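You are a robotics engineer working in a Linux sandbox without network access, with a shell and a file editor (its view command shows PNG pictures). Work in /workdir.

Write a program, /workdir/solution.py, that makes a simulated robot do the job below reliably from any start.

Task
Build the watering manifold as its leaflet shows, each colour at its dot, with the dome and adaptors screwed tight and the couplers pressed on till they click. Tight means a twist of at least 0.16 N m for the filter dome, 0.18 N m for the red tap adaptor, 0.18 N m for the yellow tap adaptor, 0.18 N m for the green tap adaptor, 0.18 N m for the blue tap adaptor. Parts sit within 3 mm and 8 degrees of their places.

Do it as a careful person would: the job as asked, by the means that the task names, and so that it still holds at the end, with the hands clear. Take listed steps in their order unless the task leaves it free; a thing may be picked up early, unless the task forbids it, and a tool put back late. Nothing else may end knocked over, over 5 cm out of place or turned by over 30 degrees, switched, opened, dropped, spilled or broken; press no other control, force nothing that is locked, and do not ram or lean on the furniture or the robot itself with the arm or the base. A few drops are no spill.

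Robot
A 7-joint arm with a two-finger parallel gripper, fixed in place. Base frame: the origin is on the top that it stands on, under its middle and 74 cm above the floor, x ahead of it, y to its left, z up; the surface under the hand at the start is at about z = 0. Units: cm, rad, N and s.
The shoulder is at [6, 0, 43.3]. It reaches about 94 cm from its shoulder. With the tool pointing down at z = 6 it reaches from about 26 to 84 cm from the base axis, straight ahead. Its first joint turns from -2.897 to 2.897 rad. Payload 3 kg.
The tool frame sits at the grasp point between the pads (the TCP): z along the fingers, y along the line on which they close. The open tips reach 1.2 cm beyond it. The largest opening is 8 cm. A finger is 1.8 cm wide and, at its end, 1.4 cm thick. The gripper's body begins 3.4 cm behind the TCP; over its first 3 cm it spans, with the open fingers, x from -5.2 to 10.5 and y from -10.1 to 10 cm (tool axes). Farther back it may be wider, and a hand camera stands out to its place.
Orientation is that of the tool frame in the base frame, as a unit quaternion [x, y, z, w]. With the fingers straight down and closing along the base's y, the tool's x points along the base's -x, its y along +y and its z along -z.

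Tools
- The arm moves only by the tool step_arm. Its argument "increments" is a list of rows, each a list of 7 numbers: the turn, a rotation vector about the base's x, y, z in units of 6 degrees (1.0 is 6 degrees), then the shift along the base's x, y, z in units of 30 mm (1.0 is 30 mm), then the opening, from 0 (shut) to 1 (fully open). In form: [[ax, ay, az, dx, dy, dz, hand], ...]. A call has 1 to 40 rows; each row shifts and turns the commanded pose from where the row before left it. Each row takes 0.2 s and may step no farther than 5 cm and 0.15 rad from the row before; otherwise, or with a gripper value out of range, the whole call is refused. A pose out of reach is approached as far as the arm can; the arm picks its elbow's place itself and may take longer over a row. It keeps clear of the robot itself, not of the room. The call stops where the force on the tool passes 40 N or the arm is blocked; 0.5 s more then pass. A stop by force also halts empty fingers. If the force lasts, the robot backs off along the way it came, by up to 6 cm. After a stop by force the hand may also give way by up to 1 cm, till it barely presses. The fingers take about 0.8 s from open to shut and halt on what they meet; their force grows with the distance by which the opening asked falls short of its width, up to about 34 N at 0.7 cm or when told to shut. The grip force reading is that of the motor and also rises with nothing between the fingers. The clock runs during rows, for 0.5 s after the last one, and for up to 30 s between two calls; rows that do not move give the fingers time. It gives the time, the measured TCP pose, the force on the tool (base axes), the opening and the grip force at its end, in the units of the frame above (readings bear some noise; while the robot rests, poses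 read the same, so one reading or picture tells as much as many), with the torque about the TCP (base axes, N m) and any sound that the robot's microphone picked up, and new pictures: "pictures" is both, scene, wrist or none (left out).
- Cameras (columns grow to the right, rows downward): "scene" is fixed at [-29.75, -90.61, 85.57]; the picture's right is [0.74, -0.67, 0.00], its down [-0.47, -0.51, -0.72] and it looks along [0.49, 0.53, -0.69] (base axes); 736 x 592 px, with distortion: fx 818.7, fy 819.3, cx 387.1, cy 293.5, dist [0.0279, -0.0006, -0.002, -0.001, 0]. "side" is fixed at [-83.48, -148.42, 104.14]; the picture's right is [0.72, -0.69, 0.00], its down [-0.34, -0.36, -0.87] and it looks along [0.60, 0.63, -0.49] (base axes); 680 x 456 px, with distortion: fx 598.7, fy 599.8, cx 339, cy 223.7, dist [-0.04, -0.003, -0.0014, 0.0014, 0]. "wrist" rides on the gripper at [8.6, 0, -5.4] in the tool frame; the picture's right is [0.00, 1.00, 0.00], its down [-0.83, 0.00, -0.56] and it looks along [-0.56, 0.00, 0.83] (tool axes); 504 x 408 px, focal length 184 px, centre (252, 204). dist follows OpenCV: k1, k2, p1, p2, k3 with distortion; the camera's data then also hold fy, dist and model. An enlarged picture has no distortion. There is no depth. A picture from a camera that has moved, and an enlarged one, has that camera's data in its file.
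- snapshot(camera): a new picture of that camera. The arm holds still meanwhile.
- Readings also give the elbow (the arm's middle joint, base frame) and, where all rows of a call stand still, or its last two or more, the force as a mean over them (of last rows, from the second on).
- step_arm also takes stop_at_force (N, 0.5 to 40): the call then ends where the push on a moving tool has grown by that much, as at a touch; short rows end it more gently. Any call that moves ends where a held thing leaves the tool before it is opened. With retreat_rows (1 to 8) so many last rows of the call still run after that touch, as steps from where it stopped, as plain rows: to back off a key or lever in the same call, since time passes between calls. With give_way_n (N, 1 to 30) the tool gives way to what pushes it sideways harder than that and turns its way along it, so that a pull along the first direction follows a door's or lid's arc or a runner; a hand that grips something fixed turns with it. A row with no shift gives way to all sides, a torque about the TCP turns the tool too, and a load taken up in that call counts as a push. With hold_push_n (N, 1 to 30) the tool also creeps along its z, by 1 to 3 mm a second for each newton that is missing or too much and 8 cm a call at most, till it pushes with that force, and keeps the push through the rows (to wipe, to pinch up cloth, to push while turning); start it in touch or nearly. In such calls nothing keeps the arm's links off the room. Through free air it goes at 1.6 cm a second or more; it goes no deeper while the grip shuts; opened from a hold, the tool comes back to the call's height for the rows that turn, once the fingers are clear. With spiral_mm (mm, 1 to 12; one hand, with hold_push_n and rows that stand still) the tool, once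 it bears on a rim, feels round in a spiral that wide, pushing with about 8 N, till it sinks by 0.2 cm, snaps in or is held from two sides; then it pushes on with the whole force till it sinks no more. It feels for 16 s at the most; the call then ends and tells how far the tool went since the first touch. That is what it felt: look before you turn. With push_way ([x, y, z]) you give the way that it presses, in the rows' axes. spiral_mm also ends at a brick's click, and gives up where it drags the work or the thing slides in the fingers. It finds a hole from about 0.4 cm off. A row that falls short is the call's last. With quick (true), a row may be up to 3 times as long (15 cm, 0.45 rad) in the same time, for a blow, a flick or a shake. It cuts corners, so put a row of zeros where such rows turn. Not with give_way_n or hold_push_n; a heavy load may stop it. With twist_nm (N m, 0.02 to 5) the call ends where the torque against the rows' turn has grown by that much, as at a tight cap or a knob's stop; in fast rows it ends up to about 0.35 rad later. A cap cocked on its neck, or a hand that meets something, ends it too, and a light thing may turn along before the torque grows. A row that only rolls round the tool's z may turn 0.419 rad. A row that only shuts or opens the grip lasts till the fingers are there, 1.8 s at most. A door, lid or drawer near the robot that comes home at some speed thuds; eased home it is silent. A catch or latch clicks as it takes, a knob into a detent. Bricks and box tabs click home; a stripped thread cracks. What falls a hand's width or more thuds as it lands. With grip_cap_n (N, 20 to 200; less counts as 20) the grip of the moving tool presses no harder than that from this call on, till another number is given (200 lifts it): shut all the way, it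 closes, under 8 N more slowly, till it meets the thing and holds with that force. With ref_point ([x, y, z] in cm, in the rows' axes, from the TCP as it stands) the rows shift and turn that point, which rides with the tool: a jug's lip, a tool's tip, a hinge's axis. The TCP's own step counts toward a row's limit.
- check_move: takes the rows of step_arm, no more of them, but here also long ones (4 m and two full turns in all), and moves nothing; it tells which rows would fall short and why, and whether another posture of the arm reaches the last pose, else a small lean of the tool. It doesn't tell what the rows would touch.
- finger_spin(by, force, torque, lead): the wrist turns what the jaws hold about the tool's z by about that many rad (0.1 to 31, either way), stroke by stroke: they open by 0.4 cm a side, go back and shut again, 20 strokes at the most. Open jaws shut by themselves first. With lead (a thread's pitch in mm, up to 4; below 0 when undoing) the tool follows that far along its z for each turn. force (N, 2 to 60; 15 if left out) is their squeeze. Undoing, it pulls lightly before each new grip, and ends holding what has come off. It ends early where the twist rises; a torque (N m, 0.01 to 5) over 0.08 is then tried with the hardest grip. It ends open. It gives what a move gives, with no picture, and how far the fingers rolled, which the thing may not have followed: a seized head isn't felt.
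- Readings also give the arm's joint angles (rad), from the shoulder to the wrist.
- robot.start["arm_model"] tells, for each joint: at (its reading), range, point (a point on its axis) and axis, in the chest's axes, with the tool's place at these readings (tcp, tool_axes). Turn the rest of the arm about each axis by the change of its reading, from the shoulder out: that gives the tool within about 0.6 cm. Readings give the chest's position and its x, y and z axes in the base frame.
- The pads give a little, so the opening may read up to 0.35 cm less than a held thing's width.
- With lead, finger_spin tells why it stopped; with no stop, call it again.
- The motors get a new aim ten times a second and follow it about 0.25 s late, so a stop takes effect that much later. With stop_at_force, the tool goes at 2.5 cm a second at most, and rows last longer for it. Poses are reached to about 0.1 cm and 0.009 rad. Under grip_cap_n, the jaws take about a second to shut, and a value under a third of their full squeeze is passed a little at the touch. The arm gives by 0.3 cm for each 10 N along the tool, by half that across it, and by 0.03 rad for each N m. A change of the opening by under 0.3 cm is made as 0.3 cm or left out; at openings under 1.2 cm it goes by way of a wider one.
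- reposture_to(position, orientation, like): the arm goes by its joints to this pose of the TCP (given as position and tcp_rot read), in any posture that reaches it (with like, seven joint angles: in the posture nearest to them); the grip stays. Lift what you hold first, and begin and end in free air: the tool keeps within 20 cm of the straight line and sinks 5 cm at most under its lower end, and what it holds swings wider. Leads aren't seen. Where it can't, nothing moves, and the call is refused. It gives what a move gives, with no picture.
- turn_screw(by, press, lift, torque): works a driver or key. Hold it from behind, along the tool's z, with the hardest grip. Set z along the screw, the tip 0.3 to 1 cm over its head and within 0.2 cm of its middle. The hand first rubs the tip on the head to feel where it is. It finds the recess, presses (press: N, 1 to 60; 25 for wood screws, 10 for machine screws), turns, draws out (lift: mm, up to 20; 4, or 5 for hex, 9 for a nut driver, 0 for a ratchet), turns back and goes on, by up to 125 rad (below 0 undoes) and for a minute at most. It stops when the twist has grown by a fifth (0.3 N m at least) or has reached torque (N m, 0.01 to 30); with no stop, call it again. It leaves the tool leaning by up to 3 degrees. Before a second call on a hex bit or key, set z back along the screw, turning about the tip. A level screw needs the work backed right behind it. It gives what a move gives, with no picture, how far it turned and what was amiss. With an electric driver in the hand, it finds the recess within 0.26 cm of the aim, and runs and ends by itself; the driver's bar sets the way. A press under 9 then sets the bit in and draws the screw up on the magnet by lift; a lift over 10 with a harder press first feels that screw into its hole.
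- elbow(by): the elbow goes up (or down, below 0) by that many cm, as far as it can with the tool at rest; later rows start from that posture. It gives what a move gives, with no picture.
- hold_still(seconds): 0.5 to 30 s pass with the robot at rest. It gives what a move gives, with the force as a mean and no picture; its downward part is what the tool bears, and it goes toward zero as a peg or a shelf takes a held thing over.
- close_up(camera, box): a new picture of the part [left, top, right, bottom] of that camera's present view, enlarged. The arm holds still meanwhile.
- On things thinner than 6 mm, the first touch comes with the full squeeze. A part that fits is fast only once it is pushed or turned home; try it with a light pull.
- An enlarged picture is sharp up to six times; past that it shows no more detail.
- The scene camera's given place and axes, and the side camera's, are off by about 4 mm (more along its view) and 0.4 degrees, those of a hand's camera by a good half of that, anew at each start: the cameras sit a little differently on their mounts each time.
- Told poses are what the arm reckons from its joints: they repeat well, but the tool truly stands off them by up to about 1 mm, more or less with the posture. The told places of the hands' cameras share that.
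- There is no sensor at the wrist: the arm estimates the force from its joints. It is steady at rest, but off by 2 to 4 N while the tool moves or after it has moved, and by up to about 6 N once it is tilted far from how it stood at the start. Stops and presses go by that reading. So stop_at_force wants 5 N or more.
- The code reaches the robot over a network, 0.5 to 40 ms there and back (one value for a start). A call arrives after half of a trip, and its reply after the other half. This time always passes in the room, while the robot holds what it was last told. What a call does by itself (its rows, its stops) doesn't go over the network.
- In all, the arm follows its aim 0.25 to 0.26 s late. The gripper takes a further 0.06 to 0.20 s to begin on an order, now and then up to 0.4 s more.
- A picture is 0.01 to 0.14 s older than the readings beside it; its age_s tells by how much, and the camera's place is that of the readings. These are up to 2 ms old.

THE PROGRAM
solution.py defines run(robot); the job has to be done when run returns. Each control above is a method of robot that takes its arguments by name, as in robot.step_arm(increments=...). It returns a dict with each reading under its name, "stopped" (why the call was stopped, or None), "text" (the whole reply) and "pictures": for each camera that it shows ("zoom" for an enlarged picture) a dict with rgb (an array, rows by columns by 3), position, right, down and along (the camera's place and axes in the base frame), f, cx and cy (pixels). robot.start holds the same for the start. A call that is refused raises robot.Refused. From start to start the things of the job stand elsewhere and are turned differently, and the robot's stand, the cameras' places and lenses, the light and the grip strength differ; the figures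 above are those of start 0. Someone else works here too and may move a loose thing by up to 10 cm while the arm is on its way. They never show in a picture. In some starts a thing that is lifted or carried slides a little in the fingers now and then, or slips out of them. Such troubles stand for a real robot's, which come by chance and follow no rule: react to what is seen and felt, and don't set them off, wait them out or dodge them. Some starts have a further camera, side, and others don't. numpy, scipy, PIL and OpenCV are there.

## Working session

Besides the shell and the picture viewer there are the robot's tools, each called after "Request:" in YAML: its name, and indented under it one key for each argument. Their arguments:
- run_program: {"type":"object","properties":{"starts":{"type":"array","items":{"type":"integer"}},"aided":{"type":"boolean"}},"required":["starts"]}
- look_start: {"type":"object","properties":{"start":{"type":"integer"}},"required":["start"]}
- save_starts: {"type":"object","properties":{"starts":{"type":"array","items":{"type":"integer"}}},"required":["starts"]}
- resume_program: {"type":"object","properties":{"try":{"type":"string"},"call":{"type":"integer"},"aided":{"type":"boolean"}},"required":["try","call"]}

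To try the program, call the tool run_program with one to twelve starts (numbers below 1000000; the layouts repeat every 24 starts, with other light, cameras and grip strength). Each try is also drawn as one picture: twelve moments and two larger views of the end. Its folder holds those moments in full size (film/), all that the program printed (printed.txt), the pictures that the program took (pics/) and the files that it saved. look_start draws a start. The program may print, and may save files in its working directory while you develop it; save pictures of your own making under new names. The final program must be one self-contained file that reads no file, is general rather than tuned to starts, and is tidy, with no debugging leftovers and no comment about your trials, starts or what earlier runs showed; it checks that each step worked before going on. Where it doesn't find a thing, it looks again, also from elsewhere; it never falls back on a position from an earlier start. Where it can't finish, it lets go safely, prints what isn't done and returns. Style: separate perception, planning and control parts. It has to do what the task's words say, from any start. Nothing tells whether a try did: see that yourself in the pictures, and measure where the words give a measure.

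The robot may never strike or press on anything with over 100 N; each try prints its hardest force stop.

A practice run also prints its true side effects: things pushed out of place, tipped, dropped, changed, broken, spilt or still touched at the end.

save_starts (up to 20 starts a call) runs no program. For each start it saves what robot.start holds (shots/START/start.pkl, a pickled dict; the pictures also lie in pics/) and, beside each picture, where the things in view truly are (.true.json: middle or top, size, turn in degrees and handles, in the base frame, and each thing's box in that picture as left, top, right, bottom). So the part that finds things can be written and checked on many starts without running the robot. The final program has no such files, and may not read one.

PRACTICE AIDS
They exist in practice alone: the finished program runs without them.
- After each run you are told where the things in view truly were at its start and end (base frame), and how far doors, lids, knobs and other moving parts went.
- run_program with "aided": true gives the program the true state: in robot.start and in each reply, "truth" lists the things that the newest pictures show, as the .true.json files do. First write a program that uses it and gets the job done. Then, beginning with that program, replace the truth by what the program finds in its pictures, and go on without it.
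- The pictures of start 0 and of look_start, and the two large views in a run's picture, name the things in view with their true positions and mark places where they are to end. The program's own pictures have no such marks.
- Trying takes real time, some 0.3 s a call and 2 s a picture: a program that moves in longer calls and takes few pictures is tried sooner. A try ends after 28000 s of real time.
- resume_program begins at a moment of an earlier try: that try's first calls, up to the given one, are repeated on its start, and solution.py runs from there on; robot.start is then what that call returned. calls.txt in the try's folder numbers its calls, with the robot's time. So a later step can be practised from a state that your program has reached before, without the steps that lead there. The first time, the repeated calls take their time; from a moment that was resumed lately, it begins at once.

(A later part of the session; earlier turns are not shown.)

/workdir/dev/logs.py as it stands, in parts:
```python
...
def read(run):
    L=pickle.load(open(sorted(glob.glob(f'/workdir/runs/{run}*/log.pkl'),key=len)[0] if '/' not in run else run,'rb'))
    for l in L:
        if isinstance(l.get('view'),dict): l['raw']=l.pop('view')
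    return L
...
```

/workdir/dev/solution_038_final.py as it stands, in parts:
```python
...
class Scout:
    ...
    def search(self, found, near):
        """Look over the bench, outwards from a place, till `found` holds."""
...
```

```bash
cd /workdir/dev; cat > t83.py <<'E'
import re,glob,numpy as np
num=r'\[\s*(-?[\d.]+)\s+(-?[\d.]+)\s+(-?[\d.]+)\s*\]'
for f in sorted(glob.glob('/workdir/runs/*/trace.txt')):
    L=open(f).read().split('\n')
    for i,l in enumerate(L):
        if 'slipped out' not in l: continue
        tool=np.array(re.search(num,l).groups(),float)
        mv=next((x for x in L[i::-1] if ' move ' in x),None)
        if not mv: continue
        kind=re.search(r'move\s+(.*?)\s*\[',mv).group(1); side=' to ' in mv
        nx=next((x for x in L[i:] if ' move ' in x and re.search(r'move\s+(.*?)\s*\[',x).group(1)==kind),None)
        d=np.linalg.norm(np.array(re.search(num,nx).groups(),float)[:2]-tool[:2]) if nx else np.nan
        print(f.split('/')[-2],kind,'side' if side else 'top','z%.0f'%tool[2],'%.0f cm'%d,l.split('TROUBLE in')[1].split(':')[0])
E
python3 t83.py
```

```text
020_start0 blue coupler top z10 7 cm  pick 
021_start4 dome top z12 5 cm  travel 
023_start8 green coupler side z7 5 cm  pick 
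023_start8 blue coupler top z13 3 cm  travel 
025_start10 green coupler top z8 7 cm  pick 
025_start11 red coupler side z9 9 cm  travel 
025_start11 blue coupler side z9 1 cm  pick 
025_start37 screen top z9 0 cm  pick 
025_start37 dome side z11 9 cm  travel 
025_start37 blue coupler side z9 7 cm  travel 
025_start4 dome side z7 2 cm  pick 
025_start4 red coupler side z11 23 cm  travel 
025_start6 dome side z9 4 cm  set_down 
026_start24 screen top z9 0 cm  pick 
026_start24 red adaptor top z8 0 cm  pick 
026_start24 green coupler side z9 42 cm  travel 
026_start30 green adaptor side z11 nan cm  travel 
026_start31 blue adaptor side z8 9 cm  pick 
026_start31 yellow coupler side z12 2 cm  travel 
026_start49 blue coupler side z9 5 cm  pick 
026_start9 green adaptor side z8 9 cm  pick 
027_start72 screen top z15 11 cm  travel 
027_start72 dome top z21 4 cm  travel 
027_start72 yellow adaptor top z9 2 cm  pick 
027_start72 yellow adaptor top z14 nan cm  travel 
027_start72 blue adaptor side z7 7 cm  travel 
027_start72 blue adaptor top z13 13 cm  travel 
027_start73 dome side z10 13 cm  travel 
027_start73 dome top z11 0 cm  pick 
027_start73 insert top z14 10 cm  travel 
027_start73 red adaptor side z6 6 cm  travel 
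027_start73 red adaptor side z6 8 cm  travel 
027_start73 red adaptor top z19 27 cm  travel 
027_start73 blue adaptor top z15 0 cm  travel 
027_start73 blue adaptor top z17 11 cm  travel 
027_start73 blue adaptor side z5 1 cm  travel 
027_start73 red coupler side z6 4 cm  travel 
027_start73 green coupler top z17 2 cm  travel 
027_start73 green coupler side z5 1 cm  pick 
027_start73 green coupler side z6 1 cm  travel 
027_start75 insert top z14 0 cm  travel 
027_start75 insert side z6 2 cm  travel 
027_start75 insert side z5 4 cm  travel 
027_start75 insert top z13 4 cm  travel 
027_start75 insert side z5 0 cm  travel 
027_start75 insert side z6 2 cm  travel 
027_start75 green adaptor side z6 2 cm  travel 
027_start75 red coupler side z6 13 cm  travel 
027_start75 yellow coupler top z20 18 cm  travel 
027_start75 green coupler side z7 8 cm  travel 
027_start75 green coupler top z8 7 cm  travel 
027_start75 green coupler side z5 1 cm  travel 
027_start77 dome side z10 12 cm  travel 
027_start77 dome side z9 34 cm  travel 
027_start77 dome top z19 19 cm  travel 
027_start77 blue adaptor top z9 0 cm  travel 
027_start77 green coupler top z10 0 cm  travel 
027_start78 dome top z20 20 cm  travel 
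027_start78 insert top z14 7 cm  travel 
027_start78 insert top z20 6 cm  travel 
027_start78 insert top z13 3 cm  travel 
027_start78 insert top z9 1 cm  travel 
027_start78 insert top z15 14 cm  travel 
027_start78 insert side z5 1 cm  travel 
027_start78 insert side z6 2 cm  travel 
027_start78 yellow adaptor top z19 11 cm  travel 
027_start78 yellow adaptor top z17 9 cm  travel 
027_start78 yellow adaptor side z7 2 cm  travel 
027_start78 blue adaptor side z6 2 cm  travel 
027_start78 blue adaptor top z21 6 cm  travel 
027_start78 blue adaptor top z19 7 cm  travel 
027_start78 yellow adaptor top z17 nan cm  travel 
027_start78 blue adaptor side z9 17 cm  travel 
027_start79 screen top z12 5 cm  travel 
027_start79 screen side z5 3 cm  travel 
027_start79 insert top z16 5 cm  travel 
027_start80 yellow adaptor side z7 22 cm  travel 
027_start80 green adaptor side z8 11 cm  travel 
027_start80 blue adaptor top z9 8 cm  travel 
027_start80 blue adaptor side z6 4 cm  pick 
027_start80 blue adaptor side z7 6 cm  travel 
027_start80 green adaptor side z6 1 cm  travel 
027_start80 green adaptor side z7 11 cm  travel 
027_start80 blue adaptor side z9 1 cm  travel 
027_start80 blue adaptor side z9 6 cm  travel 
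027_start80 red coupler side z8 11 cm  travel 
027_start80 red coupler side z5 4 cm  travel 
027_start82 screen top z12 8 cm  travel 
027_start82 dome side z10 3 cm  travel 
027_start82 dome top z20 9 cm  travel 
027_start82 dome side z6 3 cm  travel 
027_start82 insert top z11 12 cm  travel 
027_start82 insert side z6 1 cm  travel 
027_start82 insert side z5 1 cm  travel 
027_start82 insert side z6 15 cm  travel 
027_start82 insert side z13 1 cm  travel 
027_start82 insert top z16 18 cm  travel 
027_start82 insert top z16 0 cm  travel 
027_start82 yellow adaptor side z7 10 cm  travel 
027_start82 green adaptor side z6 0 cm  travel 
027_start82 blue adaptor side z6 11 cm  travel 
027_start82 red coupler side z6 12 cm  travel 
027_start82 yellow coupler top z10 4 cm  travel 
027_start82 green coupler side z8 0 cm  travel 
027_start82 blue coupler side z8 10 cm  travel 
027_start82 blue coupler top z19 9 cm  travel 
027_start83 screen top z13 6 cm  travel 
027_start83 dome top z19 4 cm  travel 
027_start83 dome top z19 6 cm  travel 
027_start83 dome side z8 2 cm  travel 
027_start83 insert top z16 9 cm  travel 
027_start83 insert top z15 18 cm  travel 
027_start83 insert side z5 0 cm  travel 
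027_start83 insert top z20 17 cm  travel 
027_start83 red adaptor top z18 nan cm  travel 
027_start83 green adaptor top z16 4 cm  travel 
027_start83 green adaptor side z7 3 cm  travel 
028_start100 blue adaptor top z16 0 cm  travel 
028_start100 red coupler top z12 5 cm  travel 
028_start100 red coupler top z14 23 cm  travel 
028_start101 dome side z9 3 cm  travel 
028_start101 dome top z11 0 cm  pick 
028_start101 insert top z11 7 cm  travel 
028_start101 insert side z6 49 cm  travel 
028_start101 insert side z5 6 cm  travel 
028_start101 insert top z11 7 cm  travel 
028_start101 red adaptor side z7 1 cm  travel 
028_start101 green adaptor top z13 0 cm  travel 
028_start101 green adaptor top z9 0 cm  travel 
028_start101 blue adaptor top z9 0 cm  travel 
028_start101 yellow coupler top z12 0 cm  travel 
028_start102 dome top z20 5 cm  travel 
028_start102 insert top z16 27 cm  travel 
028_start102 insert top z15 3 cm  travel 
028_start102 insert side z4 3 cm  travel 
028_start102 insert top z17 nan cm  travel 
028_start105 insert top z15 15 cm  travel 
028_start105 insert top z14 5 cm  travel 
028_start105 insert top z15 28 cm  travel 
028_start105 yellow adaptor side z6 15 cm  travel 
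028_start105 green adaptor side z5 25 cm  travel 
028_start106 screen top z16 4 cm  travel 
028_start106 screen side z5 1 cm  pick 
028_start106 dome top z13 0 cm  travel 
028_start106 red adaptor top z10 3 cm  travel 
028_start106 red adaptor side z5 1 cm  travel 
028_start106 yellow adaptor side z8 3 cm  travel 
028_start106 yellow adaptor side z6 8 cm  travel 
028_start106 green adaptor top z16 16 cm  travel 
028_start106 green coupler side z8 27 cm  travel 
028_start108 insert top z13 4 cm  travel 
028_start108 insert top z13 7 cm  travel 
028_start108 insert side z5 5 cm  travel 
028_start108 red coupler top z19 0 cm  travel 
028_start108 yellow coupler side z5 2 cm  travel 
028_start108 yellow coupler side z8 5 cm  travel 
028_start108 blue coupler top z13 1 cm  travel 
028_start96 red adaptor side z8 7 cm  travel 
028_start96 yellow adaptor side z6 12 cm  travel 
028_start96 yellow coupler top z10 7 cm  travel 
028_start96 green coupler top z19 21 cm  travel 
028_start97 green adaptor top z19 nan cm  travel 
028_start98 insert side z7 9 cm  travel 
028_start98 insert side z6 6 cm  travel 
028_start98 insert side z6 1 cm  travel 
028_start98 insert side z2 3 cm  touch 
028_start98 insert top z11 2 cm  travel 
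028_start98 green adaptor side z5 2 cm  travel 
028_start98 green adaptor top z9 6 cm  pick 
028_start98 green adaptor side z7 5 cm  travel 
028_start98 green adaptor top z20 nan cm  travel 
028_start99 screen top z15 8 cm  travel 
028_start99 red adaptor top z24 5 cm  travel 
028_start99 red adaptor top z19 11 cm  travel 
028_start99 yellow adaptor top z21 6 cm  travel 
028_start99 yellow adaptor top z20 0 cm  travel 
028_start99 red coupler top z20 6 cm  travel 
028_start99 red coupler side z7 7 cm  travel 
028_start99 red coupler side z5 1 cm  travel 
028_start99 yellow coupler top z19 20 cm  travel 
029_start122 red adaptor side z6 0 cm  travel 
029_start126 red coupler side z6 8 cm  travel 
029_start129 yellow adaptor side z5 5 cm  travel 
029_start130 blue coupler side z5 2 cm  travel 
029_start131 screen top z11 4 cm  pick 
029_start131 red coupler side z6 3 cm  travel 
030_start120 insert top z14 1 cm  travel 
030_start120 blue coupler side z7 6 cm  travel 
030_start120 blue coupler top z14 5 cm  travel 
030_start120 blue coupler side z5 1 cm  travel 
030_start144 red adaptor side z8 13 cm  travel 
030_start144 green coupler side z6 5 cm  travel 
036_start40 blue coupler side z8 5 cm  travel 
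```

```bash
cd /workdir; md5sum solution.py runs/03[78]_start*/solution.py | awk '{print $1}' | sort | uniq -c; python3 -c "import ast;ast.parse(open('solution.py').read());print('parses')"; grep -c "open(\|truth\|pickle" solution.py; cat runs/03[78]_start*/printed.txt | cut -c1-70 | sort | uniq -c
```

```text
     25 8239e00b3e8546f9252d101e4789651c
parses
0
      1 Stopped, because outlet 4 flow insert: the part cannot be grasped. Not
      1 Stopped, because red tap adaptor: the part is nowhere to be seen. Not 
     22 The manifold is built.
```

View /workdir/runs/038_start179/film.png

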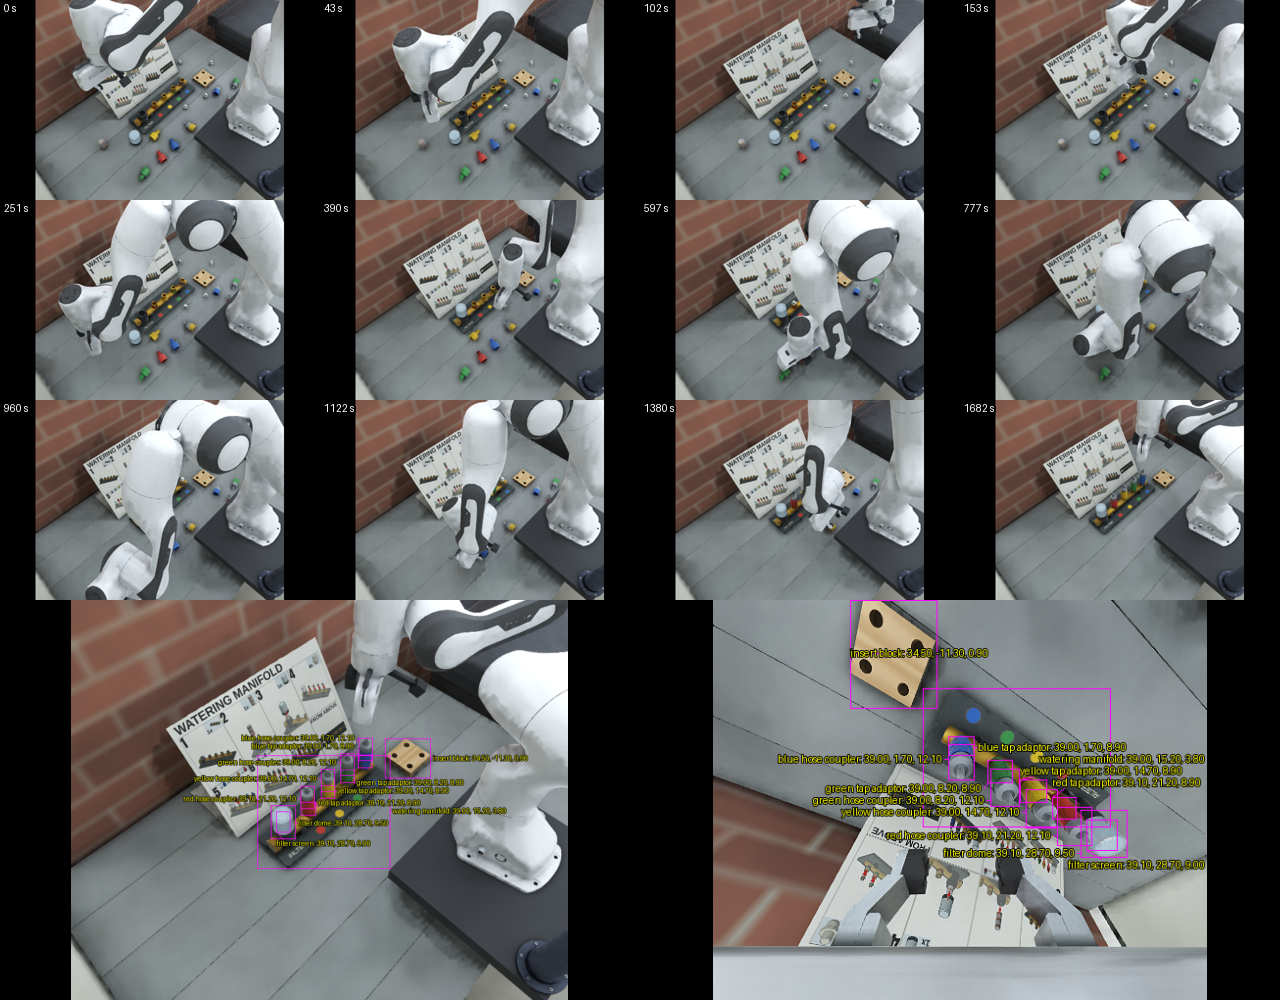

